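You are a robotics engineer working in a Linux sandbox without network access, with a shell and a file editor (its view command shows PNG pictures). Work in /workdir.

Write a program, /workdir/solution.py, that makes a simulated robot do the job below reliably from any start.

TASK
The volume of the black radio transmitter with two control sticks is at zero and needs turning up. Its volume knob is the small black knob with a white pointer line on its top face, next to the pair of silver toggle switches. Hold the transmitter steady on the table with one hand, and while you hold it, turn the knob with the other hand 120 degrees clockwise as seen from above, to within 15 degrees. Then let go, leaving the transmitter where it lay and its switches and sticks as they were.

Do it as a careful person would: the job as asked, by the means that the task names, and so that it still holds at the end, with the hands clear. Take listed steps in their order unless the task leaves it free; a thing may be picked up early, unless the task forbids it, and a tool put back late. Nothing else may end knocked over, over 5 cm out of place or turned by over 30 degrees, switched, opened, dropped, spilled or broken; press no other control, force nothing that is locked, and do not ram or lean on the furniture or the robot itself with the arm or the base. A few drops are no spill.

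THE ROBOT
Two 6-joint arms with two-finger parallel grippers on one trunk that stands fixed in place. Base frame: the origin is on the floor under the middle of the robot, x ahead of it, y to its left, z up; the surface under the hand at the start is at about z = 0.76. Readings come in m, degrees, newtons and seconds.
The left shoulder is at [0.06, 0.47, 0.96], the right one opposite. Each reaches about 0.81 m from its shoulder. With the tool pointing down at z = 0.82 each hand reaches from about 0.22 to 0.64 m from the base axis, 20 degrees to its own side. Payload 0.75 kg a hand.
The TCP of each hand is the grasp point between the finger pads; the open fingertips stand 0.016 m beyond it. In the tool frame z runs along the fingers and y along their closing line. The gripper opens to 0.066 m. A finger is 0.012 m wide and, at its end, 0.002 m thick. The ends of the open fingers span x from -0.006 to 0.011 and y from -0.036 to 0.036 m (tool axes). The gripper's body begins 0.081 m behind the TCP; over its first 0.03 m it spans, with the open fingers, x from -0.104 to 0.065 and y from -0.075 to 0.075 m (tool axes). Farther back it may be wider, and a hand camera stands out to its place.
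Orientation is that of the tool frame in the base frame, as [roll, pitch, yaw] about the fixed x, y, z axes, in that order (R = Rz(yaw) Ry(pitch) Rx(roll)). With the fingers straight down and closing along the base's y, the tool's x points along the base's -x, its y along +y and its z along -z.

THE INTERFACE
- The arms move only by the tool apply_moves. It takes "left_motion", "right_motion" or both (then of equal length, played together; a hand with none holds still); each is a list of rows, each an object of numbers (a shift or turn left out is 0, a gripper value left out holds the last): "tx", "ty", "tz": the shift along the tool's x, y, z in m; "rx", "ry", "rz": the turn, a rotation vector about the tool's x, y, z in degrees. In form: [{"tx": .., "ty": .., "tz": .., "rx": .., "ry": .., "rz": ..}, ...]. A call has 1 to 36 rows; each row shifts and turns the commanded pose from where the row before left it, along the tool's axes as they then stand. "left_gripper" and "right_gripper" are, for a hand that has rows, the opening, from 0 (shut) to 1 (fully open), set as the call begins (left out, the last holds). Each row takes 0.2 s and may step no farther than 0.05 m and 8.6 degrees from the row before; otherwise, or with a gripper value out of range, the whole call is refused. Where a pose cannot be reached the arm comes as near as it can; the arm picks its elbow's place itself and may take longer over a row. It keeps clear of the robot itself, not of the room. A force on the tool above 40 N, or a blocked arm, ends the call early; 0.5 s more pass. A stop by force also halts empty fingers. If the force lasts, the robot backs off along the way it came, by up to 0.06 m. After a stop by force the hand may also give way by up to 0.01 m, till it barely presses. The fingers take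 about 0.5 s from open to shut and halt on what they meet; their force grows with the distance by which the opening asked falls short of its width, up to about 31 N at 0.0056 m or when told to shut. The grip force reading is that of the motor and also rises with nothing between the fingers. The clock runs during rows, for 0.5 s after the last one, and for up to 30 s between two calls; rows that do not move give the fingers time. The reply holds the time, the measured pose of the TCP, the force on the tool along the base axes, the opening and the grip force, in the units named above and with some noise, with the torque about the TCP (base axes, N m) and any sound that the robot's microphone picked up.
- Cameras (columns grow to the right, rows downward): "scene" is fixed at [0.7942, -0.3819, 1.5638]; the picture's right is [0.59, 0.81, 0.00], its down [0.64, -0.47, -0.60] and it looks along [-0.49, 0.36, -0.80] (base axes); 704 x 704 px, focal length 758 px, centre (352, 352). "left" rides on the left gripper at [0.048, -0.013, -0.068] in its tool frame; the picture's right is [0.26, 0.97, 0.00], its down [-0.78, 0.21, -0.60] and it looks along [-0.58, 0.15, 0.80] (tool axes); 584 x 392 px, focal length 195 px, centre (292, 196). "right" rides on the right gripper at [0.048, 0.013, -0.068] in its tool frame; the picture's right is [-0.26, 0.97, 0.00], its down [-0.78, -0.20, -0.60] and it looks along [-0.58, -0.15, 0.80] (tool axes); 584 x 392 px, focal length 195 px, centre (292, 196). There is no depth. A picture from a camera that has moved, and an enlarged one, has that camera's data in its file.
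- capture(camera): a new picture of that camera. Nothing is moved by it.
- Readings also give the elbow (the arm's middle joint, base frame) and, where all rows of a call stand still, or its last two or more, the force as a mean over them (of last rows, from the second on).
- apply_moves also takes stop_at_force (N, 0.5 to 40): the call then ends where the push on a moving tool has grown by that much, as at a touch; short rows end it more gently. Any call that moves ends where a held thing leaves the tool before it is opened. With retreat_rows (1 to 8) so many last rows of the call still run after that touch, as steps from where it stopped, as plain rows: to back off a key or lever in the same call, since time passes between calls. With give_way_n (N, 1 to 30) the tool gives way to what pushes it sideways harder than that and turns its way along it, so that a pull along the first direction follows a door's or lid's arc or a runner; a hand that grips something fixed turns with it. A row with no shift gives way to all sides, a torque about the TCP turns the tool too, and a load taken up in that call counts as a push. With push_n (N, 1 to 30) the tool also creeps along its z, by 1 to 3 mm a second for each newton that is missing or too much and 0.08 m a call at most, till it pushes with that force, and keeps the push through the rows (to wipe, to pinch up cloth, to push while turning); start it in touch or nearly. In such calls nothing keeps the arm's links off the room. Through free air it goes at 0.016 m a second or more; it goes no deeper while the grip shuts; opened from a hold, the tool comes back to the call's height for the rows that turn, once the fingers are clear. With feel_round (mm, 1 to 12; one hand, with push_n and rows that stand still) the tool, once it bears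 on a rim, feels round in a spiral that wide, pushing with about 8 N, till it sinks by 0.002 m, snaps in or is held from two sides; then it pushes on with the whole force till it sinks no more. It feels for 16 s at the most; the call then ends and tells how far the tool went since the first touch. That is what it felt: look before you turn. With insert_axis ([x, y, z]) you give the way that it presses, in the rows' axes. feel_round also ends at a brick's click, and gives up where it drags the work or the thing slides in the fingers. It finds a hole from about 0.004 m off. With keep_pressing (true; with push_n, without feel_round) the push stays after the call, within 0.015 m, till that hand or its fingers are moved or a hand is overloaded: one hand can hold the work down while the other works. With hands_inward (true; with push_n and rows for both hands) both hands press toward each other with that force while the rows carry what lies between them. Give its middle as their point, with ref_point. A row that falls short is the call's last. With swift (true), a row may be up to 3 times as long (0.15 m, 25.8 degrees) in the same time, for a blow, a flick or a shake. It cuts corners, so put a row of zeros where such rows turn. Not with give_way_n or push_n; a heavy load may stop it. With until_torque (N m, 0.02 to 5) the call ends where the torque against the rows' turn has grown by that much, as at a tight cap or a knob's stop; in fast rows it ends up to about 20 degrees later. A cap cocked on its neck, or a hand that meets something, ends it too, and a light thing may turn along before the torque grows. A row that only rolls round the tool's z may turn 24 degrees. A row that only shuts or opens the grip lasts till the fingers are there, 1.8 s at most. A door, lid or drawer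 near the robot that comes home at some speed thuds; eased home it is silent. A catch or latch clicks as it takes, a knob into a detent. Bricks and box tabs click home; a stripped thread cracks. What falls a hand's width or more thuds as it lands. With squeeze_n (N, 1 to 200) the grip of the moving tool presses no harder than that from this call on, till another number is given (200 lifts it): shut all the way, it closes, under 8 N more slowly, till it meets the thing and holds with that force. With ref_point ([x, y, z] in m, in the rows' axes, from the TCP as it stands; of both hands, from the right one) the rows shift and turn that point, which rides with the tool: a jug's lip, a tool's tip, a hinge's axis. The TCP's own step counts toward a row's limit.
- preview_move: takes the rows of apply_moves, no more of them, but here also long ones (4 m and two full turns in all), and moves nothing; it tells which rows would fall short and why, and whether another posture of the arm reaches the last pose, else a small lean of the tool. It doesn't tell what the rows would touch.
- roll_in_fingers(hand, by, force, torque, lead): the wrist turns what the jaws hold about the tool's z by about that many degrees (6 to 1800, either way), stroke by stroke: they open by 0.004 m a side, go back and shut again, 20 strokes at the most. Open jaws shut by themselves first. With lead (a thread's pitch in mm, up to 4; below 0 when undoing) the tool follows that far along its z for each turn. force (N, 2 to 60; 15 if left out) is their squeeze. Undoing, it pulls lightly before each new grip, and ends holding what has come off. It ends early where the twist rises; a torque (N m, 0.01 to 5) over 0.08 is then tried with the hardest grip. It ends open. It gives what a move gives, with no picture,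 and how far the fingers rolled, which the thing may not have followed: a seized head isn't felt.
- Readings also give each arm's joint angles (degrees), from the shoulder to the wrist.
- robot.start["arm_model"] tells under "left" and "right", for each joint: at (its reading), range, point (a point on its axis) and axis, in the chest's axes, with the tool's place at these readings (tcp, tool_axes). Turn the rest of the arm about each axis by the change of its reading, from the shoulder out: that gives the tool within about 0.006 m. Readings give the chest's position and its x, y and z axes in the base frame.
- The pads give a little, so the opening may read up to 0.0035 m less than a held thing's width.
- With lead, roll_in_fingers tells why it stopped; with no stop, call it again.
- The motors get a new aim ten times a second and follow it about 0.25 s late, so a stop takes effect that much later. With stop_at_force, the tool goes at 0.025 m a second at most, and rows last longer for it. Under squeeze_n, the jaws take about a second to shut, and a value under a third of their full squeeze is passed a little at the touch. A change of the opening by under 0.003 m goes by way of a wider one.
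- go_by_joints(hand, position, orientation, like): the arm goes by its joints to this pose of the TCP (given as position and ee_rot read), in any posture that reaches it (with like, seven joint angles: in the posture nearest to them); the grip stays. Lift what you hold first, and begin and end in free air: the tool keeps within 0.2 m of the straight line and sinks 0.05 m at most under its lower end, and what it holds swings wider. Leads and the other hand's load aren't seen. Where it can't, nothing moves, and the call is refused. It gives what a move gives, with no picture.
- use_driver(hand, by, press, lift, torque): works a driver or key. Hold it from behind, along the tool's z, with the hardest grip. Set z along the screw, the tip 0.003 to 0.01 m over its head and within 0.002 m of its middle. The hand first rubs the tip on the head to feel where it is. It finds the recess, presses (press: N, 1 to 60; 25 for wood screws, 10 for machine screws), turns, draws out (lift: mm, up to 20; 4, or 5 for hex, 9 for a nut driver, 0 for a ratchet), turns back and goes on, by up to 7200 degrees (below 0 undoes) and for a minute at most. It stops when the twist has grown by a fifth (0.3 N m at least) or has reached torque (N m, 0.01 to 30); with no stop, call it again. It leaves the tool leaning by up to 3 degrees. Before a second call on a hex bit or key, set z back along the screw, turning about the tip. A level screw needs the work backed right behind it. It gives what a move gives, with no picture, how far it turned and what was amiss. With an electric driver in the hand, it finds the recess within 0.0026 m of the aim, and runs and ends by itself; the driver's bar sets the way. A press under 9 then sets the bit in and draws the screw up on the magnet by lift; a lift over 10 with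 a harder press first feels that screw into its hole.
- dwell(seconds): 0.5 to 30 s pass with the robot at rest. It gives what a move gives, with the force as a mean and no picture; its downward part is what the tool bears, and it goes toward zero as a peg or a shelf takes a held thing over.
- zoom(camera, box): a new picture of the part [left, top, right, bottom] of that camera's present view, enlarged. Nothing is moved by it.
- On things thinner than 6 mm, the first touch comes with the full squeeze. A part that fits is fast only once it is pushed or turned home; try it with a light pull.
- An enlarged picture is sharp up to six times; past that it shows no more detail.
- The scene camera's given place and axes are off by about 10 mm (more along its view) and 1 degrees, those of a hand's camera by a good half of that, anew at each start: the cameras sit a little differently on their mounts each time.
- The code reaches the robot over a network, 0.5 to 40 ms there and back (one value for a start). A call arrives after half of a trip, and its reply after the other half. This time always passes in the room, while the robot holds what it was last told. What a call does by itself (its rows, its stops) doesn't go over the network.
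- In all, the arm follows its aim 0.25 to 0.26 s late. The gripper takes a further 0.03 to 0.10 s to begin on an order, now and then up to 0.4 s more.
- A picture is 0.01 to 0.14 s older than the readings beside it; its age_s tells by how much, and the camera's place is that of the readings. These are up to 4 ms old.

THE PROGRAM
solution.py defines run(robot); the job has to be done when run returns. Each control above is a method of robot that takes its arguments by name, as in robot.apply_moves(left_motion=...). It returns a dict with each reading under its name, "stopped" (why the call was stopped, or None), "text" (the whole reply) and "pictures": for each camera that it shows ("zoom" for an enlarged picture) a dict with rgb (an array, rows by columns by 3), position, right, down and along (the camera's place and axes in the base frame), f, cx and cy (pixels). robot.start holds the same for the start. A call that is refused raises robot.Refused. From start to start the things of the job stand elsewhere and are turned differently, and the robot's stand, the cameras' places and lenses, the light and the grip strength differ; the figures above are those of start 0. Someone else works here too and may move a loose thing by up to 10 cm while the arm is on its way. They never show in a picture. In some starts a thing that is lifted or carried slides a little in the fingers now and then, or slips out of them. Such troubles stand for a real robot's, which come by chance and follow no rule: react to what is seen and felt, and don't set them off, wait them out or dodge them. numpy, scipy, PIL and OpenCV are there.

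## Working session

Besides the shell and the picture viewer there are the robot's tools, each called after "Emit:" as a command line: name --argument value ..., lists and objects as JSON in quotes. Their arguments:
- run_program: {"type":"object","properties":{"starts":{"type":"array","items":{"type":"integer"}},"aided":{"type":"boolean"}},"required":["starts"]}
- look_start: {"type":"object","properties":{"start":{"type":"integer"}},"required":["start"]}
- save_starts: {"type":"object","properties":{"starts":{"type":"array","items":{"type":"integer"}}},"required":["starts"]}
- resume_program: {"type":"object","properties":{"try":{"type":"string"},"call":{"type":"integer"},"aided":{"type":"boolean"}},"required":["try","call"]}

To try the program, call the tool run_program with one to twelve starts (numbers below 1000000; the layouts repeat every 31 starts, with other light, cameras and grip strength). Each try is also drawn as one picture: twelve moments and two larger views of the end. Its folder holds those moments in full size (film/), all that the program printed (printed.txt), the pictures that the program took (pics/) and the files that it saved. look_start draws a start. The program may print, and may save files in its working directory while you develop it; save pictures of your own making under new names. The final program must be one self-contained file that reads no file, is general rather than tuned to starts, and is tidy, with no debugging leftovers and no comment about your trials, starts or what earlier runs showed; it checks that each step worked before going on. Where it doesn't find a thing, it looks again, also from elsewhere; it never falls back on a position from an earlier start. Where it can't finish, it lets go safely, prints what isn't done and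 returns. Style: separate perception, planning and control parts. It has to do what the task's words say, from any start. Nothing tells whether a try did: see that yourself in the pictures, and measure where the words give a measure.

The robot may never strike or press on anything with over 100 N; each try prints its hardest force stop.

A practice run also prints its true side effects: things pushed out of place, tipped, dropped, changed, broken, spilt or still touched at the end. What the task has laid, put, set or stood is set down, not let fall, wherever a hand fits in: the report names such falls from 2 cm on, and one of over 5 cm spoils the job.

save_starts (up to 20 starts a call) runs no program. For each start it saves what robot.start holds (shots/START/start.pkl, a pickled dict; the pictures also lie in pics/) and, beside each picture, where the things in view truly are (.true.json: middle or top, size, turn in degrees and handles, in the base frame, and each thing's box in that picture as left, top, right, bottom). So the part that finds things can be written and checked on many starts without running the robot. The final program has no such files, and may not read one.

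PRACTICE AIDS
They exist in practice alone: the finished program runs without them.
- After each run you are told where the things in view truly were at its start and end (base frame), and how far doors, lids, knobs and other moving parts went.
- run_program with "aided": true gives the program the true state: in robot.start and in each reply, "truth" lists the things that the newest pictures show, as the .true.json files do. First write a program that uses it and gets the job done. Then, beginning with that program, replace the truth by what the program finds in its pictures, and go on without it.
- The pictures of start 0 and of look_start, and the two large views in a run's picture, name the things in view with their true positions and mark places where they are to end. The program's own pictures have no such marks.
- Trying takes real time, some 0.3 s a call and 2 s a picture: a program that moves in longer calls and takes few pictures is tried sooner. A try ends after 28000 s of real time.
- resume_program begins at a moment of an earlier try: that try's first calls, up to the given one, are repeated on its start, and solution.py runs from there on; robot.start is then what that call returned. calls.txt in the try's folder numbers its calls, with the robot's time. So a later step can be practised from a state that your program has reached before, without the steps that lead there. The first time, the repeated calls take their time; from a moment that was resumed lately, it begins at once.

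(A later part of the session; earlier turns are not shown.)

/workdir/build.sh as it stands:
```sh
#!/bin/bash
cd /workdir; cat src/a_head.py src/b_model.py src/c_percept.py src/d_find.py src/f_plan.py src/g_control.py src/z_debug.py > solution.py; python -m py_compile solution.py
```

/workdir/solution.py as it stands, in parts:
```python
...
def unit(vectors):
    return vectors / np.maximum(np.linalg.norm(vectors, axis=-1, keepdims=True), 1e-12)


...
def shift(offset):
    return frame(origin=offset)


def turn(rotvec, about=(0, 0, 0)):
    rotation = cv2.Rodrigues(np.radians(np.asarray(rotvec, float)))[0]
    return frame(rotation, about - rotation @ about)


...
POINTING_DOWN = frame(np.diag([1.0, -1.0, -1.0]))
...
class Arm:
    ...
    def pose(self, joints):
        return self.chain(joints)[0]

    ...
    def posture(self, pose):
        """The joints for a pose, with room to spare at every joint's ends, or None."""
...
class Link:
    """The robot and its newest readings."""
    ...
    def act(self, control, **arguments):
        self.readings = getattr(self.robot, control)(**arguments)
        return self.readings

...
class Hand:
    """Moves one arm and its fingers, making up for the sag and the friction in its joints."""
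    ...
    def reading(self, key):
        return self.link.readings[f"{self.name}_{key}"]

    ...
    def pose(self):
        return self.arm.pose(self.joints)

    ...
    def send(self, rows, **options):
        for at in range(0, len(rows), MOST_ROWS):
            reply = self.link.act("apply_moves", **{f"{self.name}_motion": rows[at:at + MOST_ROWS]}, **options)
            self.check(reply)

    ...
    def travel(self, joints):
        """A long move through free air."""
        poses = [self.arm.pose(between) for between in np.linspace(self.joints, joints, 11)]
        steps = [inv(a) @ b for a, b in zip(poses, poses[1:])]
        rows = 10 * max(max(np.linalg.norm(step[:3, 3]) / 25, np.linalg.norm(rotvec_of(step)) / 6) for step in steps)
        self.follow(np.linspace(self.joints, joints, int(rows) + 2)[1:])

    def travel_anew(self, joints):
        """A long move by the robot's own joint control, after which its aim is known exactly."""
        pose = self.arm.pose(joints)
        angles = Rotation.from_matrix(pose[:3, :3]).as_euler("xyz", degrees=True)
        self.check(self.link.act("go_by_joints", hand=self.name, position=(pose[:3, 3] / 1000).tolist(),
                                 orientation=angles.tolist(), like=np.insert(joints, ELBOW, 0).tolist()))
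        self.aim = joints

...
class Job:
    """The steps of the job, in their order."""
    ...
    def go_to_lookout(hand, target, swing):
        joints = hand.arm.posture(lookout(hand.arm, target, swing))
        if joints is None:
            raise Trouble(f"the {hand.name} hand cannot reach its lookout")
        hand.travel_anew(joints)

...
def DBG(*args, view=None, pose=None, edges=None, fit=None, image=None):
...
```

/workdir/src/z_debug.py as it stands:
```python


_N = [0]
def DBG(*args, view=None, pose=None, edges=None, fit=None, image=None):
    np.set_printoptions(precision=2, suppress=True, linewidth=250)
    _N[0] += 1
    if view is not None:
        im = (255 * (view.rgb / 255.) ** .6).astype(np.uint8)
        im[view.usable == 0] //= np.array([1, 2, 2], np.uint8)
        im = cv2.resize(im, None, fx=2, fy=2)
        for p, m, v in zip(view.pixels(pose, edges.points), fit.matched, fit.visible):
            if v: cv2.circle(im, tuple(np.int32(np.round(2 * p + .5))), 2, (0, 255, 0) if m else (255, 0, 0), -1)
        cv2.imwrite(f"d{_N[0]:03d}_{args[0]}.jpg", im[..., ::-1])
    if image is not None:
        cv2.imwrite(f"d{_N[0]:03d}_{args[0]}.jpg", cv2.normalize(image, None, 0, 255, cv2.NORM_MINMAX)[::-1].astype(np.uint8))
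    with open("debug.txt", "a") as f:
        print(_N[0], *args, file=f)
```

```bash
cd /workdir && cut -c1-300 runs/011_start12/debug.txt | sed 's/  */ /g' | awk '{print}' | head -70
```

```text
1 left moved [ 23.09 44.62 -58.77 -23.82 20.6 -31.31] miss [-0.03 0.07 -0.42 0.01 0.22 0.01] sag [0. 1.5 0.45 0. 0. 0. ] fr [0.1 1.2 0.45 0.12 0.25 0.25] err [ 0.52 -0.22 1.49] F [11.2, -11.5, 4.0] t 6.3
2 left moved [-0.25 -1.16 3. -0.01 -1.69 -0.27] miss [ 0.04 0.36 0.36 0. -0.05 -0. ] sag [-0.01 1.52 0.32 0. 0.07 0. ] fr [0.11 1.18 0.32 0.12 0.18 0.25] err [-1.44 0.36 -5.47] F [-7.8, 8.1, -6.8] t 13.6
3 left moved [-0.04 -0.36 -0.36 -0.11 0.05 0.03] miss [-0.07 -0.24 0.17 0. -0. -0. ] sag [0. 1.63 0.43 0. 0.05 0. ] fr [0.12 1.29 0.21 0.12 0.17 0.25] err [ 0.27 -0.28 1.42] F [14.3, -15.2, 4.5] t 15.2
4 left moved [ 0.07 0.24 -0.17 -0.21 0.24 0.13] miss [-0.06 0.19 -0.22 0.01 0.15 -0. ] sag [-0.02 1.56 0.49 0. 0.05 0. ] fr [0.1 1.22 0.27 0.12 0.17 0.25] err [ 0.46 0.34 -0.75] F [-9.7, 9.7, -4.6] t 16.7
5 left moved [ 0.06 -0.19 0.22 -0.01 -0.15 0.13] miss [-0.05 0.18 -0.03 0. -0.16 -0. ] sag [-0.04 1.62 0.42 0.01 0.1 0. ] fr [0.12 1.16 0.2 0.13 0.12 0.25] err [ 0.45 -0.33 -1.65] F [7.1, -7.6, 1.0] t 18.2
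6 left moved [ 0.15 2.51 -5.5 -0.11 2.99 0.13] miss [ 0.07 -0.52 0.08 0. -0.11 0. ] sag [-0.05 1.67 0.41 0.01 0.05 0. ] fr [0.13 1.21 0.21 0.13 0.08 0.25] err [-0.26 -0.78 4.72] F [5.0, -6.2, 3.4] t 19.8
7 left moved [-0.07 0.52 -0.09 -0.02 0.11 -0.17] miss [ 0.01 0.23 0.13 0. -0. 0. ] sag [-0.03 1.52 0.43 0.01 0.02 0. ] fr [0.11 1.37 0.24 0.13 0.11 0.25] err [-0.25 -0.37 -2.94] F [3.2, -4.2, -2.2] t 21.3
8 left moved [-0.01 -0.23 -0.13 -0.1 0.18 -0.07] miss [ 0. 0.09 -0.5 0. 0.42 0. ] sag [-0.03 1.59 0.47 0.01 0.02 0. ] fr [0.11 1.3 0.28 0.13 0.11 0.25] err [-0.45 -0.45 1.72] F [-6.2, 6.7, -3.9] t 22.8
9 left moved [-0.03 -0.09 0.5 -0.11 -0.42 -0.07] miss [ 0. 0.04 -0.48 0. 0.21 0. ] sag [-0.03 1.61 0.32 0.01 0.14 0. ] fr [0.11 1.33 0.12 0.13 0.05 0.25] err [ 0.04 -0.93 2.16] F [-4.6, 6.1, -2.5] t 24.4
10 left moved [-0.01 -0.57 1.31 -0.11 -0.5 -0.15] miss [-0. 0.38 -0.62 0. 0.25 0. ] sag [-0.03 1.62 0.18 0.01 0.2 0. ] fr [0.11 1.34 0.27 0.13 0.11 0.25] err [ 0.3 -0.82 -0.55] F [11.5, -12.2, 3.2] t 25.9
11 left moved [ 0. -0.38 0.63 -0.1 -0.26 -0.16] miss [ 0. -0.12 0.15 0. -0.13 0. ] sag [-0.03 1.74 -0.01 0.01 0.28 0. ] fr [0.11 1.45 0.45 0.13 0.19 0.25] err [-0.36 -0.43 0.37] F [-13.4, 13.6, -7.2] t 27.4
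12 left moved [-0.02 0.12 -0.16 -0.11 0.14 -0.15] miss [ 0. 0.55 -0.64 0. 0.38 0. ] sag [-0.03 1.7 0.04 0.01 0.24 0. ] fr [0.11 1.42 0.41 0.13 0.15 0.25] err [-0.43 -0.86 -2.16] F [2.0, -2.3, -1.2] t 29.0
13 left moved [-0.02 -0.55 0.64 -0.21 -0.38 -0.15] miss [-0. 0.22 1.47 0.1 -0.69 0. ] sag [-0.03 1.87 -0.15 0.01 0.35 0. ] fr [0.11 1.25 0.22 0.13 0.05 0.25] err [-1.88 1.46 -9.9 ] F [-4.7, 4.7, -5.7] t 30.7
14 left moved [ 0.28 -2.93 3.66 -0.1 -1.73 0.12] miss [-0.07 -0.2 -0.15 0. -0.1 -0. ] sag [-0.03 1.94 0.29 0.04 0.15 0. ] fr [0.11 1.32 0.09 0.16 0.05 0.25] err [ 0.87 -0.43 2.76] F [0.3, -0.4, -1.5] t 32.5
15 left moved [ 0.07 0.2 0.15 -0.11 0.09 0.12] miss [-0.03 -0.22 -0.04 0. 0. 0. ] sag [-0.05 1.87 0.25 0.04 0.12 0. ] fr [0.14 1.26 0.13 0.16 0.05 0.25] err [-0.45 -0.16 2.43] F [-5.2, 6.9, -4.2] t 34.1
16 left moved [ 0.03 0.23 0.04 -0.22 -0.13 -0.08] miss [ 0.06 -0.03 0. 0.02 -0.01 0. ] sag [-0.06 1.81 0.23 0.04 0.12 0. ] fr [0.15 1.33 0.15 0.16 0.05 0.25] err [-0.73 -0.18 -0.37] F [1.5, -1.7, -1.9] t 35.6
17 left moved [-0.06 0.03 -0.13 -0.02 0.01 -0.08] miss [ 0. -0.03 0.35 -0. 0. 0. ] sag [-0.04 1.8 0.23 0.04 0.12 0. ] fr [0.13 1.33 0.15 0.16 0.05 0.25] err [-0.83 0.83 -1.47] F [-8.6, 8.7, -6.6] t 37.3
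18 left moved [-0.2 0.58 -1.01 0. 0.1 -0.27] miss [ 0.12 0.28 -0.4 0. 0. 0. ] sag [-0.04 1.79 0.34 0.04 0.12 0. ] fr [0.13 1.34 0.25 0.16 0.05 0.25] err [-1.09 -0.58 -0.64] F [-11.1, 11.1, -5.5] t 38.9
19 left moved [-0.12 -0.28 0.4 -0. -0.42 -0.17] miss [ 0.05 -0.25 0.19 0. 0.03 0. ] sag [-0.01 1.87 0.22 0.04 0.12 0. ] fr [0.17 1.26 0.13 0.16 0.05 0.25] err [-0.84 0.02 1.43] F [4.8, -5.5, 0.5] t 40.4
20 left moved [-0.05 0.25 -0.19 -0.02 -0.03 -0.07] miss [ 0.04 -0.19 0.02 0. -0. 0. ] sag [0.01 1.8 0.28 0.04 0.12 0. ] fr [0.18 1.19 0.09 0.16 0.06 0.25] err [-0.15 -0.49 1.79] F [13.2, -13.8, 4.5] t 41.9
21 left moved [-0.04 0.19 -0.03 -0.01 0.07 -0.07] miss [-0.16 0.24 -0. 0. 0. -0. ] sag [0.02 1.74 0.28 0.04 0.12 0. ] fr [0.19 1.25 0.1 0.16 0.06 0.25] err [ 0.33 0.84 -1.27] F [-12.6, 12.4, -6.7] t 43.5
22 left moved [ 0.45 1.67 -3.55 -0.21 1.58 0.42] miss [-0.02 -0.38 0.4 0.02 -0.02 0.18] sag [-0.02 1.81 0.28 0.04 0.12 0. ] fr [0.15 1.17 0.1 0.16 0.06 0.25] err [-0.61 0.76 1.71] F [-13.2, 14.4, -7.1] t 45.0
23 left moved [ 0.02 0.38 -0.39 -0.02 0.01 -0.18] miss [-0. -0.17 -0.03 0. 0. -0. ] sag [-0.03 1.7 0.4 0.05 0.12 0.06] fr [0.15 1.29 0.22 0.17 0.06 0.2 ] err [-0.08 0.42 1.83] F [-12.2, 11.9, -5.2] t 46.5
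24 left moved [ 0.03 0.17 0.02 -0.02 -0.15 0.12] miss [-0. -0.16 -0. 0. 0.07 -0. ] sag [-0.03 1.64 0.4 0.05 0.12 0.06] fr [0.15 1.34 0.21 0.17 0.06 0.2 ] err [0.16 0.17 1.83] F [11.1, -10.4, 3.0] t 48.1
25 left moved [ 0.03 0.16 0.05 -0.02 -0.07 0.12] miss [-0. -0. -1.17 0. 0. -0. ] sag [-0.03 1.6 0.4 0.05 0.14 0.06] fr [0.15 1.39 0.21 0.17 0.09 0.2 ] err [ 0.5 -0.96 6.1 ] F [-9.2, 8.8, -3.1] t 49.8
26 left moved [ -6.2 -29.64 52.61 -0.05 -22.54 53.91] miss [-0.15 -0.5 0.12 0. 0.29 -0.21] sag [-0.03 1.6 0.05 0.05 0.14 0.06] fr [0.15 1.39 0.56 0.17 0.09 0.2 ] err [-0.43 1.56 3.28] F [-0.3, -0.3, 0.5] t 53.4
27 left moved [ 0.53 0.28 -0.15 -0.07 0.01 0.59] miss [-0.11 0.14 -0.23 -0. 0. 0.01] sag [-0.07 1.45 0.08 0.05 0.23 -0. ] fr [0.11 1.24 0.52 0.17 0.17 0.26] err [1.22 0.21 0.1 ] F [4.2, -2.2, -0.5] t 60.7
28 left moved [ 0.11 -0.14 0.23 0.02 -0.09 -0.01] miss [ 0.23 -0.17 -0.13 -0. 0. -0. ] sag [-0.11 1.49 0.01 0.05 0.23 0. ] fr [0.14 1.2 0.45 0.17 0.17 0.26] err [-1.02 -1.26 1.99] F [1.3, -2.0, 0.1] t 62.2
29 left moved [-0.23 0.17 0.13 0.05 -0.2 0.09] miss [ 0.05 0.07 0.02 -0. 0.14 -0. ] sag [-0.04 1.44 -0.03 0.05 0.23 0. ] fr [0.07 1.15 0.49 0.17 0.17 0.26] err [-0.62 0.25 -0.65] F [-0.8, -1.5, -2.1] t 63.8
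30 left moved [-0.05 -0.07 -0.02 0.04 -0.14 0.19] miss [-0.07 -0.14 0. 0. -0.03 -0. ] sag [-0.03 1.46 -0.02 0.05 0.27 0. ] fr [0.09 1.12 0.49 0.17 0.22 0.26] err [0.01 0.1 0.84] F [8.7, -9.0, 3.0] t 65.3
31 left moved [-0.15 -0.1 -0.05 -0.15 0.27 0.17] miss [-0.11 0.08 -0.11 0.17 0.06 -0. ] sag [-0.05 1.42 -0.02 0.05 0.26 0. ] fr [0.07 1.08 0.49 0.17 0.21 0.26] err [ 0.41 -0.01 -0.04] F [6.3, -5.9, 0.8] t 66.8
32 left moved [ 0.11 -0.08 0.11 -0.17 -0.06 0.36] miss [-0.06 0.06 0.18 -0.01 -0. -0.36] sag [-0.08 1.44 -0.06 0.1 0.28 0. ] fr [0.03 1.11 0.45 0.22 0.19 0.26] err [ 0.24 0.44 -1.36] F [1.1, -0.5, -1.3] t 68.4
33 left moved [ 0.06 -0.06 -0.18 0.01 0.24 0.36] miss [-0.11 -0.04 0.11 -0. -0.01 0.14] sag [-0.1 1.46 -0. 0.1 0.28 -0.11] fr [0.05 1.12 0.4 0.22 0.19 0.37] err [ 0.25 1.04 -0.26] F [1.3, -0.3, -1.9] t 69.9
34 left moved [ 0.11 0.04 -0.11 0.03 0.01 -0.14] miss [-0.05 -0.03 0.08 -0. -0. -0. ] sag [-0.13 1.45 0.03 0.1 0.28 -0.07] fr [0.08 1.11 0.43 0.22 0.19 0.33] err [ 0.16 0.56 -0.15] F [5.5, -4.8, 1.7] t 71.4
35 left moved [-0.59 0.77 -0.53 0.05 -0.25 -0.58] miss [ 0.16 -0.16 0.21 -0. -0.07 -0.22] sag [-0.14 1.44 0.05 0.1 0.28 -0.07] fr [0.1 1.12 0.46 0.22 0.19 0.33] err [-1.37 -0.46 0.19] F [-1.7, 0.4, -3.1] t 73.0
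36 left moved [-0.16 0.16 -0.21 0.02 0.07 0.22] miss [ 0.05 -0.15 0.15 0. -0. -0. ] sag [-0.09 1.39 0.12 0.1 0.26 -0.14] fr [0.15 1.17 0.52 0.22 0.17 0.26] err [-0.53 -0.41 0.4 ] F [-0.7, 0.0, -2.0] t 74.5
37 left moved [-0.05 0.15 -0.15 -0.08 0.15 0.13] miss [ 0.04 0.02 -0.07 -0. 0.05 0. ] sag [-0.08 1.35 0.16 0.1 0.26 -0.14] fr [0.16 1.21 0.56 0.22 0.17 0.26] err [-0.04 -0.31 0.16] F [2.5, -1.9, -2.0] t 76.0
38 left moved [-0.04 -0.02 0.07 0.03 -0.05 -0.27] miss [0.04 0. 0.23 0. 0. 0. ] sag [-0.06 1.35 0.14 0.1 0.27 -0.14] fr [0.18 1.21 0.54 0.22 0.15 0.26] err [-1.63 0.18 -1.25] F [0.0, -0.9, -1.1] t 77.6
39 left moved [ 0.85 -0.44 -0.25 -0.17 0.39 0.72] miss [-0.03 0.11 -0.33 -0.02 -0.11 -0.22] sag [-0.05 1.35 0.21 0.1 0.27 -0.14] fr [0.19 1.21 0.47 0.22 0.15 0.26] err [ 1.72 -1.06 0.81] F [3.4, -3.5, -0.6] t 79.3
40 left moved [ 0.03 -0.11 0.33 0.02 0.11 0.22] miss [-0. -0.12 -0.05 -0. -0. -0. ] sag [-0.06 1.39 0.11 0.09 0.24 -0.2 ] fr [0.2 1.24 0.37 0.21 0.19 0.32] err [ 0.66 -0.32 1.18] F [3.2, -3.9, 1.1] t 80.8
41 left moved [0. 0.12 0.05 0.05 0.11 0.22] miss [ 0. 0.31 0.04 -0. 0. -0. ] sag [-0.06 1.35 0.09 0.09 0.24 -0.2 ] fr [0.2 1.2 0.39 0.21 0.19 0.32] err [-0.56 0.54 -2.62] F [-2.6, 2.0, -4.6] t 82.4
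42 left moved [-0.01 -0.31 -0.04 0.04 -0.12 0.22] miss [-0. 0.07 -0. 0. -0. -0. ] sag [-0.06 1.45 0.1 0.09 0.24 -0.2 ] fr [0.2 1.11 0.38 0.21 0.19 0.32] err [ 0.14 -0.26 -0.25] F [6.8, -6.0, 1.2] t 83.9
43 left moved [-0.1 0.4 -0.12 -0.08 -0.29 0.09] miss [-0.09 -0.11 0.02 0. -0.01 0. ] sag [-0.06 1.47 0.1 0.09 0.24 -0.2 ] fr [0.2 1.13 0.38 0.21 0.19 0.32] err [0.24 0.3 0.73] F [1.5, -2.3, -1.1] t 85.4
44 left moved [ 0.09 0.11 -0.02 -0.09 0.01 -0.01] miss [ 0.04 -0.08 0. 0. 0. -0. ] sag [-0.09 1.43 0.11 0.09 0.23 -0.2 ] fr [0.17 1.16 0.38 0.21 0.18 0.32] err [-0.85 -0.43 0.46] F [1.1, -2.5, -1.4] t 87.0
45 left moved [-0.04 0.08 -0.03 -0.16 -0.07 0.09] miss [ 0.02 -0.07 0. 0.05 0. -0. ] sag [-0.08 1.41 0.11 0.09 0.23 -0.2 ] fr [0.16 1.19 0.38 0.21 0.18 0.32] err [-0.47 0.04 0.37] F [-1.3, 1.0, 0.2] t 88.5
46 left moved [-0.02 0.07 -0.03 -0.05 -0.07 0.09] miss [ 0. 0.01 0. 0. 0. -0. ] sag [-0.07 1.39 0.11 0.11 0.23 -0.2 ] fr [0.17 1.21 0.38 0.23 0.18 0.32] err [-1.13 0.02 -0.26] F [-0.4, 0.5, -1.4] t 90.0
47 left moved [-0.59 -0.33 -0.01 -0.15 0.1 -0.37] miss [ 0.12 0.01 -0. -0.13 0. 0.07] sag [-0.07 1.39 0.11 0.11 0.23 -0.2 ] fr [0.17 1.21 0.38 0.23 0.18 0.32] err [-0.93 0.13 0.27] F [-6.5, 4.1, -4.8] t 91.5
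48 left moved [-0.12 -0.01 0.07 0.13 -0.32 -0.07] miss [ 0.11 0. -0.07 -0.04 0.22 0. ] sag [-0.03 1.4 0.11 0.07 0.23 -0.18] fr [0.2 1.21 0.38 0.19 0.18 0.34] err [-0.75 -0.28 0.35] F [-6.6, 4.5, -4.1] t 93.1
49 left moved [-0.11 -0. 0.08 0.04 -0.22 -0.27] miss [-0.04 -0. -0.02 -0. -0.09 0. ] sag [-0. 1.4 0.09 0.05 0.3 -0.18] fr [0.2 1.21 0.41 0.2 0.25 0.34] err [0.56 0. 0.32] F [3.3, -2.8, 1.7] t 94.6
50 left moved [ 0.04 0.03 0.02 0.02 0.1 -0.07] miss [-0.05 -0.01 0. 0. 0. -0. ] sag [-0.02 1.4 0.08 0.05 0.27 -0.18] fr [0.19 1.21 0.41 0.2 0.22 0.34] err [-0.22 -0.12 0.04] F [-1.3, -0.3, -0.8] t 96.2
51 left moved [-16.97 -17.89 9.54 23.83 -0.51 -22.47] miss [-0.31 -0.4 0.31 -0.06 -0.23 -0.13] sag [-0.03 1.39 0.08 0.05 0.27 -0.18] fr [0.2 1.21 0.41 0.2 0.22 0.34] err [0.46 2.46 1.08] F [1.7, 0.1, 0.2] t 98.5
52 right moved [ 23.25 45.83 -59.29 -23.81 21.03 -31.29] miss [-0.05 -0.02 0.1 0.01 -0.14 0.09] sag [0. 1.5 0.45 0. 0. 0. ] fr [0.1 1.2 0.45 0.12 0.25 0.25] err [ 0.45 -0.15 -0.28] F [16.1, 16.7, 4.4] t 102.2
```

```bash
cd /workdir && cat > exp3.py <<'EOF'


def run(robot):
    import pickle
    link = Link(robot); log = []
    h = Hand(link, "left")
    target = np.array([450, 0, 811.5]); rng = np.random.default_rng(1)
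    Job.go_to_lookout(h, target, 0)
    def note(tag): 
        DBG(tag, h.joints, h.pose[:3,3], h.reading("force"), link.readings.get("left_mean force"), h.reading("moment"), link.readings["time"])
    p = np.array((450, 60, 930))
    P = shift(p) @ turn(Z * 120) @ POINTING_DOWN
    j = h.arm.posture(P)
    h.travel(j); note("far")
    for k in range(10):
        h.send([{}]); note("zero")
    for k in range(5):
        link.act("dwell", seconds=0.5); note("dwell")
    radial = unit(p - h.arm.shoulder) @ P[:3, :3]
    for sgn, n in ((-1, 10), (1, 10)):
        for k in range(n):
            h.send([dict(zip(("tx", "ty", "tz"), map(float, sgn * radial * 0.0002)))]); note(f"rad{sgn}")
    for k in range(10):
        h.send([{"tz": 0.004}, {"tz": -0.004}]); note("updown")
    for k in range(10):
        h.send([{"rz": 8 * (-1) ** k}]); note("roll")
EOF
./build.sh; cat exp3.py >> solution.py
```

```text
(no output)
```

Emit:
run_program --starts '[12]'

```text
start 12: the program ran to its end; ended at 49 s after 57 calls; force stops 0; side effects: none; picture: runs/012_start12/film.png
truly, at the start (base frame, m): radio transmitter middle [0.436, 0.013, 0.786], turned 99.0 degrees; transmitter volume knob middle [0.367, -0.043, 0.815], turned to 0.0 degrees (shut 0.0, open 240.0); pitch stick middle [0.401, 0.068, 0.83], turned to 0.0 degrees (shut 0.0, open 25.0); transmitter backlight switch middle [0.357, 0.059, 0.82], turned to -22.0 degrees (shut -22.0, open 22.0); roll gimbal middle [0.401, 0.068, 0.811], turned to -0.0 degrees (shut 0.0, open 25.0); transmitter power button middle [0.456, 0.036, 0.816], slid to -0.0 (shut 0.0, open 0.001); transmitter mode switch middle [0.379, -0.062, 0.82], turned to -22.0 degrees (shut -22.0, open 22.0); transmitter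 arm switch middle [0.362, -0.058, 0.82], turned to -22.0 degrees (shut -22.0, open 22.0); transmitter bind button middle [0.458, 0.022, 0.816], slid to -0.0 (shut 0.0, open 0.001); throttle stick middle [0.43, -0.047, 0.828], turned to -25.0 degrees (shut -25.0, open 25.0); transmitter beeper button middle [0.461, 0.008, 0.816], slid to -0.0 (shut 0.0, open 0.001); transmitter calibrate button middle [0.463, -0.005, 0.816], slid to -0.0 (shut 0.0, open 0.001); yaw gimbal middle [0.421, -0.048, 0.811], turned to 0.0 degrees (shut 0.0, open 25.0)
truly, at the end (base frame, m): radio transmitter middle [0.436, 0.013, 0.786], turned 99.0 degrees; transmitter volume knob middle [0.367, -0.043, 0.815], turned to 0.0 degrees (shut 0.0, open 240.0); pitch stick middle [0.401, 0.068, 0.83], turned to 0.0 degrees (shut 0.0, open 25.0); transmitter power button middle [0.456, 0.036, 0.816], slid to -0.0 (shut 0.0, open 0.001); transmitter bind button middle [0.458, 0.022, 0.816], slid to -0.0 (shut 0.0, open 0.001); transmitter beeper button middle [0.461, 0.008, 0.816], slid to -0.0 (shut 0.0, open 0.001); transmitter calibrate button middle [0.463, -0.005, 0.816], slid to -0.0 (shut 0.0, open 0.001); roll gimbal middle [0.401, 0.068, 0.811], turned to -0.0 degrees (shut 0.0, open 25.0); transmitter backlight switch middle [0.357, 0.059, 0.82], turned to -22.0 degrees (shut -22.0, open 22.0); throttle stick middle [0.43, -0.047, 0.828], turned to -25.0 degrees (shut -25.0, open 25.0); yaw gimbal middle [0.421, -0.048, 0.811], turned to 0.0 degrees (shut 0.0, open 25.0); transmitter mode switch middle [0.379, -0.062, 0.82], turned to -22.0 degrees (shut -22.0, open 22.0); transmitter arm switch middle [0.362, -0.058, 0.82], turned to -22.0 degrees (shut -22.0, open 22.0); front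 right motor middle [0.787, 0.327, 0.97], turned to -0.0 degrees (shut 0.0, open 360.0)
truly, parts that move: transmitter volume knob turns from 0 (shut) to 240 (open) degrees: 0 at the start, 0 to 0 on the way, 0 at the end; pitch stick turns from 0 (shut) to 25 (open) degrees: 0 at the start, 0 to 0 on the way, 0 at the end; transmitter backlight switch turns from -22 (shut) to 22 (open) degrees: -22 at the start, -22 to -22 on the way, -22 at the end; roll gimbal turns from 0 (shut) to 25 (open) degrees: -0 at the start, -0 to -0 on the way, -0 at the end; transmitter power button slides from 0 (shut) to 1 (open) mm: -0 at the start, -0 to -0 on the way, -0 at the end; transmitter mode switch turns from -22 (shut) to 22 (open) degrees: -22 at the start, -22 to -22 on the way, -22 at the end; transmitter arm switch turns from -22 (shut) to 22 (open) degrees: -22 at the start, -22 to -22 on the way, -22 at the end; transmitter bind button slides from 0 (shut) to 1 (open) mm: -0 at the start, -0 to -0 on the way, -0 at the end
```

```bash
cd /workdir && cut -c1-300 runs/012_start12/debug.txt | sed 's/  */ /g' | head -70
```

```text
1 left moved [ 22.91 44.63 -58.61 -23.51 20.66 -31.71] miss [-0.07 0.18 0.02 0.13 -0.04 0.11] sag [0. 1.5 0.45 0. 0. 0. ] fr [0.1 1.2 0.45 0.12 0.25 0.25] err [ 0.16 0.22 -1.91] F [15.8, -16.7, 4.6] t 5.1
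2 far [ 46.36 49.5 37.05 0.12 93.66 -13.5 ] [450.16 60.22 928.09] [15.8, -16.7, 4.6] None [0.31, 0.16, -0.04] 5.1
3 zero [ 46.37 49.49 37.12 0.09 93.63 -13.5 ] [450.03 60.23 927.88] [16.1, -16.9, 5.2] [15.93, -16.84, 4.67] [0.29, 0.2, -0.05] 5.8
4 zero [ 46.37 49.47 37.16 0.09 93.63 -13.5 ] [449.94 60.32 927.87] [15.4, -15.1, 3.3] [15.32, -15.64, 4.25] [0.28, 0.18, -0.02] 6.6
5 zero [ 46.37 49.44 37.22 0.09 93.6 -13.5 ] [449.88 60.38 927.84] [13.9, -13.9, 3.2] [14.35, -14.76, 4.3] [0.29, 0.22, -0.03] 7.3
6 zero [ 46.38 49.44 37.23 0.09 93.61 -13.5 ] [449.8 60.37 927.74] [13.2, -14.4, 3.8] [13.53, -13.98, 3.83] [0.25, 0.2, -0.03] 8.0
7 zero [ 46.35 49.44 37.23 0.18 93.61 -13.5 ] [449.78 60.35 927.74] [12.6, -12.9, 3.2] [12.79, -13.16, 3.16] [0.25, 0.15, 0.0] 8.7
8 zero [ 46.35 49.44 37.23 0.18 93.61 -13.5 ] [449.78 60.35 927.74] [11.9, -12.1, 2.8] [12.2, -12.76, 3.09] [0.23, 0.15, -0.04] 9.5
9 zero [ 46.36 49.44 37.23 0.18 93.62 -13.5 ] [449.7 60.34 927.74] [11.8, -12.0, 2.1] [11.79, -11.89, 3.04] [0.25, 0.17, -0.03] 10.2
10 zero [ 46.35 49.4 37.33 0.18 93.54 -13.5 ] [449.74 60.39 927.69] [11.8, -10.6, 2.5] [11.05, -11.51, 2.91] [0.2, 0.15, 0.02] 10.9
11 zero [ 46.35 49.4 37.33 0.18 93.54 -13.5 ] [449.74 60.39 927.69] [10.7, -10.2, 2.7] [10.93, -10.69, 2.57] [0.2, 0.12, -0.04] 11.7
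12 zero [ 46.35 49.4 37.33 0.18 93.54 -13.5 ] [449.74 60.39 927.69] [10.0, -10.5, 1.4] [10.14, -10.09, 1.77] [0.2, 0.13, -0.02] 12.4
13 dwell [ 46.36 49.39 37.33 0.18 93.55 -13.5 ] [449.66 60.37 927.69] [9.1, -9.0, 1.6] [9.31, -10.15, 2.02] [0.21, 0.13, -0.03] 13.4
14 dwell [ 46.36 49.36 37.36 0.18 93.54 -13.5 ] [449.64 60.4 927.86] [9.0, -9.0, 1.8] [8.78, -9.12, 1.69] [0.18, 0.12, -0.02] 14.4
15 dwell [ 46.36 49.36 37.36 0.18 93.54 -13.5 ] [449.64 60.4 927.86] [7.7, -8.0, 0.4] [8.25, -8.41, 1.71] [0.19, 0.1, -0.04] 15.4
16 dwell [ 46.36 49.32 37.42 0.18 93.51 -13.5 ] [449.59 60.45 927.92] [6.9, -7.3, 2.4] [7.63, -7.79, 1.53] [0.19, 0.12, -0.02] 16.5
17 dwell [ 46.36 49.32 37.42 0.18 93.51 -13.5 ] [449.59 60.45 927.92] [7.8, -8.5, 1.7] [7.46, -7.67, 1.14] [0.16, 0.11, -0.05] 17.5
18 rad-1 [ 46.36 49.32 37.33 0.19 93.52 -13.5 ] [449.72 60.23 928.42] [-12.3, 13.2, -6.8] None [-0.24, -0.25, -0.04] 18.2
19 rad-1 [ 46.36 49.34 37.26 0.19 93.55 -13.5 ] [449.78 60.16 928.63] [9.9, -9.2, 2.4] None [0.22, 0.14, 0.01] 18.9
20 rad-1 [ 46.36 49.31 37.33 0.19 93.52 -13.5 ] [449.72 60.23 928.51] [10.7, -12.5, 2.5] None [0.26, 0.15, -0.03] 19.7
21 rad-1 [ 46.36 49.31 37.33 0.18 93.53 -13.5 ] [449.73 60.3 928.51] [10.3, -10.4, 3.0] None [0.23, 0.13, -0.02] 20.4
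22 rad-1 [ 46.36 49.31 37.4 0.18 93.5 -13.5 ] [449.67 60.37 928.21] [15.7, -16.6, 4.6] None [0.29, 0.24, -0.03] 21.1
23 rad-1 [ 46.36 49.3 37.43 0.18 93.44 -13.5 ] [449.74 60.29 928.09] [14.8, -15.2, 3.7] None [0.25, 0.23, -0.01] 21.8
24 rad-1 [ 46.36 49.3 37.44 0.18 93.46 -13.5 ] [449.68 60.36 928.09] [5.1, -6.3, 0.0] None [0.09, -0.01, -0.01] 22.6
25 rad-1 [ 46.36 49.29 37.44 0.18 93.46 -13.5 ] [449.68 60.35 928.18] [4.5, -5.6, 0.3] None [0.04, -0.03, -0.02] 23.3
26 rad-1 [ 46.35 49.25 38.05 0.18 93.22 -13.5 ] [449. 61.22 925.35] [18.7, -19.6, 4.9] None [0.25, 0.2, -0.03] 24.0
27 rad-1 [ 46.35 49.22 38.11 0.18 93.19 -13.5 ] [448.95 61.28 925.33] [18.2, -18.8, 3.7] None [0.25, 0.23, -0.03] 24.7
28 rad1 [ 46.35 49.22 38.11 0.18 93.19 -13.5 ] [448.95 61.28 925.33] [16.8, -17.8, 3.9] None [0.24, 0.21, -0.01] 25.5
29 rad1 [ 46.35 49.21 38.11 0.18 93.2 -13.5 ] [448.87 61.26 925.41] [16.3, -16.8, 2.4] None [0.24, 0.2, -0.03] 26.2
30 rad1 [ 46.35 49.19 38.14 0.18 93.15 -13.5 ] [448.96 61.17 925.49] [-0.9, 0.4, -3.1] None [-0.05, -0.06, -0.05] 26.9
31 rad1 [ 46.35 49.18 38.13 0.18 93.15 -13.5 ] [448.97 61.16 925.67] [0.1, 0.3, -3.1] None [-0.02, -0.09, -0.04] 27.6
32 rad1 [ 46.35 49.19 38.09 0.18 93.19 -13.5 ] [448.95 61.18 925.79] [-3.6, 3.4, -3.9] None [0.01, -0.04, 0.03] 28.4
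33 rad1 [ 46.36 49.17 38.09 0.19 93.21 -13.5 ] [448.88 61.16 925.97] [-3.2, 3.6, -4.1] None [0.01, -0.04, -0.01] 29.1
34 rad1 [ 46.37 49.15 37.4 0.19 93.47 -13.5 ] [449.71 60.15 929.76] [-13.5, 13.6, -6.6] None [-0.25, -0.25, -0.01] 29.8
35 rad1 [ 46.36 49.14 37.32 0.19 93.5 -13.5 ] [449.87 60.08 930.24] [-13.4, 14.8, -6.8] None [-0.23, -0.28, 0.01] 30.5
36 rad1 [ 46.36 49.17 37.25 0.18 93.52 -13.5 ] [450. 60.03 930.37] [-11.9, 12.8, -6.4] None [-0.17, -0.23, 0.0] 31.3
37 rad1 [ 46.36 49.16 37.24 0.18 93.5 -13.5 ] [450.07 59.96 930.46] [-11.3, 12.1, -4.8] None [-0.16, -0.23, -0.01] 32.0
38 updown [ 46.35 49.16 37.53 0.18 93.39 -13.5 ] [449.75 60.38 928.96] [-8.6, 9.2, -5.4] None [-0.21, -0.22, -0.06] 32.9
39 updown [ 46.36 49.14 37.44 0.18 93.43 -13.5 ] [449.82 60.22 929.64] [-6.7, 6.1, -2.9] None [-0.21, -0.23, -0.01] 33.8
40 updown [ 46.35 49.13 37.54 0.18 93.32 -13.5 ] [449.91 60.22 929.23] [-4.1, 5.8, -3.4] None [-0.25, -0.29, -0.01] 34.8
41 updown [ 46.36 49.12 37.51 0.19 93.5 -13.5 ] [449.47 60.57 929.42] [-11.9, 12.2, -7.5] None [-0.22, -0.25, -0.01] 35.7
42 updown [ 46.33 49.14 37.43 0.21 93.51 -13.5 ] [449.75 60.5 929.74] [-11.4, 11.1, -6.5] None [-0.24, -0.23, 0.0] 36.6
43 updown [ 46.33 49.12 37.33 0.21 93.52 -13.5 ] [449.96 60.28 930.42] [-14.1, 14.4, -6.8] None [-0.22, -0.25, -0.03] 37.5
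44 updown [ 46.33 49.14 36.55 0.21 94.03 -13.5 ] [450.39 59.85 934.24] [-16.7, 16.9, -7.2] None [-0.25, -0.22, 0.02] 38.5
45 updown [ 46.33 49.12 36.64 0.21 93.93 -13.5 ] [450.48 59.76 934.02] [-16.2, 17.1, -5.5] None [-0.22, -0.25, 0.01] 39.4
46 updown [ 46.33 49.14 36.9 0.21 93.77 -13.5 ] [450.27 59.98 932.45] [-15.4, 16.7, -7.7] None [-0.27, -0.23, -0.05] 40.3
47 updown [ 46.34 49.16 36.84 0.21 93.7 -13.5 ] [450.53 59.62 932.56] [-6.2, 5.1, -3.1] None [-0.15, -0.18, -0.03] 41.2
48 roll [ 46.36 49.16 36.23 0.19 94.19 -21.4 ] [450.55 59.39 935.76] [-18.6, 19.0, -6.1] None [-0.18, -0.34, 0.03] 42.0
49 roll [ 46.36 49.12 36.02 -0.01 94.31 -13.9 ] [451.19 59.66 937.22] [-16.9, 17.8, -5.6] None [-0.28, -0.15, -0.02] 42.7
50 roll [ 46.38 49.15 35.54 -0.01 94.62 -21.1 ] [451.31 59.26 939.54] [4.7, -2.6, 5.3] None [0.25, 0.26, 0.03] 43.4
51 roll [ 46.38 49.18 35.51 0.09 94.63 -14. ] [451.13 59.03 939.37] [-9.8, 10.8, -2.2] None [-0.03, 0.05, -0.03] 44.3
52 roll [ 46.39 49.2 35.51 -0.01 94.61 -21.1 ] [451.32 59.16 939.19] [-3.6, 3.9, 1.7] None [0.19, 0.23, 0.0] 45.1
53 roll [ 46.38 49.2 35.51 0.09 94.61 -14. ] [451.11 58.96 939.19] [-19.4, 19.4, -5.6] None [-0.15, -0.27, 0.03] 45.8
54 roll [ 46.38 49.22 35.71 0.09 94.49 -21.4 ] [450.97 59.1 937.92] [-15.5, 17.3, -4.6] None [-0.25, -0.12, 0.03] 46.7
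55 roll [ 46.37 49.22 36.62 0.19 93.91 -14. ] [450.29 59.47 933.12] [-9.1, 9.9, -3.6] None [-0.21, -0.16, -0.01] 47.6
56 roll [ 46.4 49.25 36.23 -0. 94.11 -21.3 ] [450.91 59.39 934.85] [10.7, -12.1, 5.6] None [0.32, 0.21, 0.0] 48.4
57 roll [ 46.36 49.21 36.91 -0.01 93.61 -14.1 ] [450.99 59.96 931.71] [12.7, -12.6, 4.8] None [0.14, 0.28, -0.02] 49.1
```

```bash
cd /workdir && cat > exp3.py <<'EOF'


def run(robot):
    link = Link(robot); log = []
    h = Hand(link, "left")
    target = np.array([450, 0, 811.5]); rng = np.random.default_rng(1)
    Job.go_to_lookout(h, target, 0)
    def note(tag): 
        DBG(tag, h.joints, h.pose[:3,3], h.reading("force"), link.readings["time"], link.readings["stopped"])
    for elbow in (38, 48, 60):
        j = np.array([46, 49 - (elbow - 37) * .5, elbow, 0, 94 - (elbow - 37) * .5, -13.])
        j[1] -= 4; j[4] += 4
        h.travel(j); note("far")
        link.act("dwell", seconds=10); note("dwell")
        for k in range(10):
            h.send([{"rz": 15 * (-1) ** k}] * 2); note("roll")
        aim = h.aim.copy()
        for k in range(8):
            h.travel_anew(aim + np.array([0, 0, 0, 0, 0, 30 * ((k + 1) % 2)])); note("gbj")
    try:
        r = link.act("roll_in_fingers", hand="left", by=30); note("rif"); DBG(r["text"])
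    except robot.Refused as e:
        DBG(e)
EOF
./build.sh; cat exp3.py >> solution.py
```

```text
(no output)
```

Emit:
run_program --starts '[12]'

```text
start 12: the program ran to its end; ended at 100 s after 62 calls; force stops 0; side effects: none; picture: runs/013_start12/film.png
truly, at the start (base frame, m): radio transmitter middle [0.436, 0.013, 0.786], turned 99.0 degrees; transmitter volume knob middle [0.367, -0.043, 0.815], turned to 0.0 degrees (shut 0.0, open 240.0); pitch stick middle [0.401, 0.068, 0.83], turned to 0.0 degrees (shut 0.0, open 25.0); transmitter backlight switch middle [0.357, 0.059, 0.82], turned to -22.0 degrees (shut -22.0, open 22.0); roll gimbal middle [0.401, 0.068, 0.811], turned to -0.0 degrees (shut 0.0, open 25.0); transmitter power button middle [0.456, 0.036, 0.816], slid to -0.0 (shut 0.0, open 0.001); transmitter mode switch middle [0.379, -0.062, 0.82], turned to -22.0 degrees (shut -22.0, open 22.0); transmitter arm switch middle [0.362, -0.058, 0.82], turned to -22.0 degrees (shut -22.0, open 22.0); transmitter bind button middle [0.458, 0.022, 0.816], slid to -0.0 (shut 0.0, open 0.001); throttle stick middle [0.43, -0.047, 0.828], turned to -25.0 degrees (shut -25.0, open 25.0); transmitter beeper button middle [0.461, 0.008, 0.816], slid to -0.0 (shut 0.0, open 0.001); transmitter calibrate button middle [0.463, -0.005, 0.816], slid to -0.0 (shut 0.0, open 0.001); yaw gimbal middle [0.421, -0.048, 0.811], turned to 0.0 degrees (shut 0.0, open 25.0)
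truly, at the end (base frame, m): radio transmitter middle [0.436, 0.013, 0.786], turned 99.0 degrees; transmitter volume knob middle [0.367, -0.043, 0.815], turned to 0.0 degrees (shut 0.0, open 240.0); pitch stick middle [0.401, 0.068, 0.83], turned to 0.0 degrees (shut 0.0, open 25.0); roll gimbal middle [0.401, 0.068, 0.811], turned to -0.0 degrees (shut 0.0, open 25.0); transmitter backlight switch middle [0.357, 0.059, 0.82], turned to -22.0 degrees (shut -22.0, open 22.0); transmitter power button middle [0.456, 0.036, 0.816], slid to -0.0 (shut 0.0, open 0.001); transmitter bind button middle [0.458, 0.022, 0.816], slid to -0.0 (shut 0.0, open 0.001); transmitter beeper button middle [0.461, 0.008, 0.816], slid to -0.0 (shut 0.0, open 0.001); transmitter calibrate button middle [0.463, -0.005, 0.816], slid to -0.0 (shut 0.0, open 0.001); throttle stick middle [0.43, -0.047, 0.828], turned to -25.0 degrees (shut -25.0, open 25.0); yaw gimbal middle [0.421, -0.048, 0.811], turned to 0.0 degrees (shut 0.0, open 25.0); transmitter mode switch middle [0.379, -0.062, 0.82], turned to -22.0 degrees (shut -22.0, open 22.0); transmitter arm switch middle [0.362, -0.058, 0.82], turned to -22.0 degrees (shut -22.0, open 22.0); front right motor middle [0.787, 0.327, 0.97], turned to -0.0 degrees (shut 0.0, open 360.0)
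truly, parts that move: transmitter volume knob turns from 0 (shut) to 240 (open) degrees: 0 at the start, 0 to 0 on the way, 0 at the end; pitch stick turns from 0 (shut) to 25 (open) degrees: 0 at the start, 0 to 0 on the way, 0 at the end; transmitter backlight switch turns from -22 (shut) to 22 (open) degrees: -22 at the start, -22 to -22 on the way, -22 at the end; roll gimbal turns from 0 (shut) to 25 (open) degrees: -0 at the start, -0 to -0 on the way, -0 at the end; transmitter power button slides from 0 (shut) to 1 (open) mm: -0 at the start, -0 to -0 on the way, -0 at the end; transmitter mode switch turns from -22 (shut) to 22 (open) degrees: -22 at the start, -22 to -22 on the way, -22 at the end; transmitter arm switch turns from -22 (shut) to 22 (open) degrees: -22 at the start, -22 to -22 on the way, -22 at the end; transmitter bind button slides from 0 (shut) to 1 (open) mm: -0 at the start, -0 to -0 on the way, -0 at the end
```

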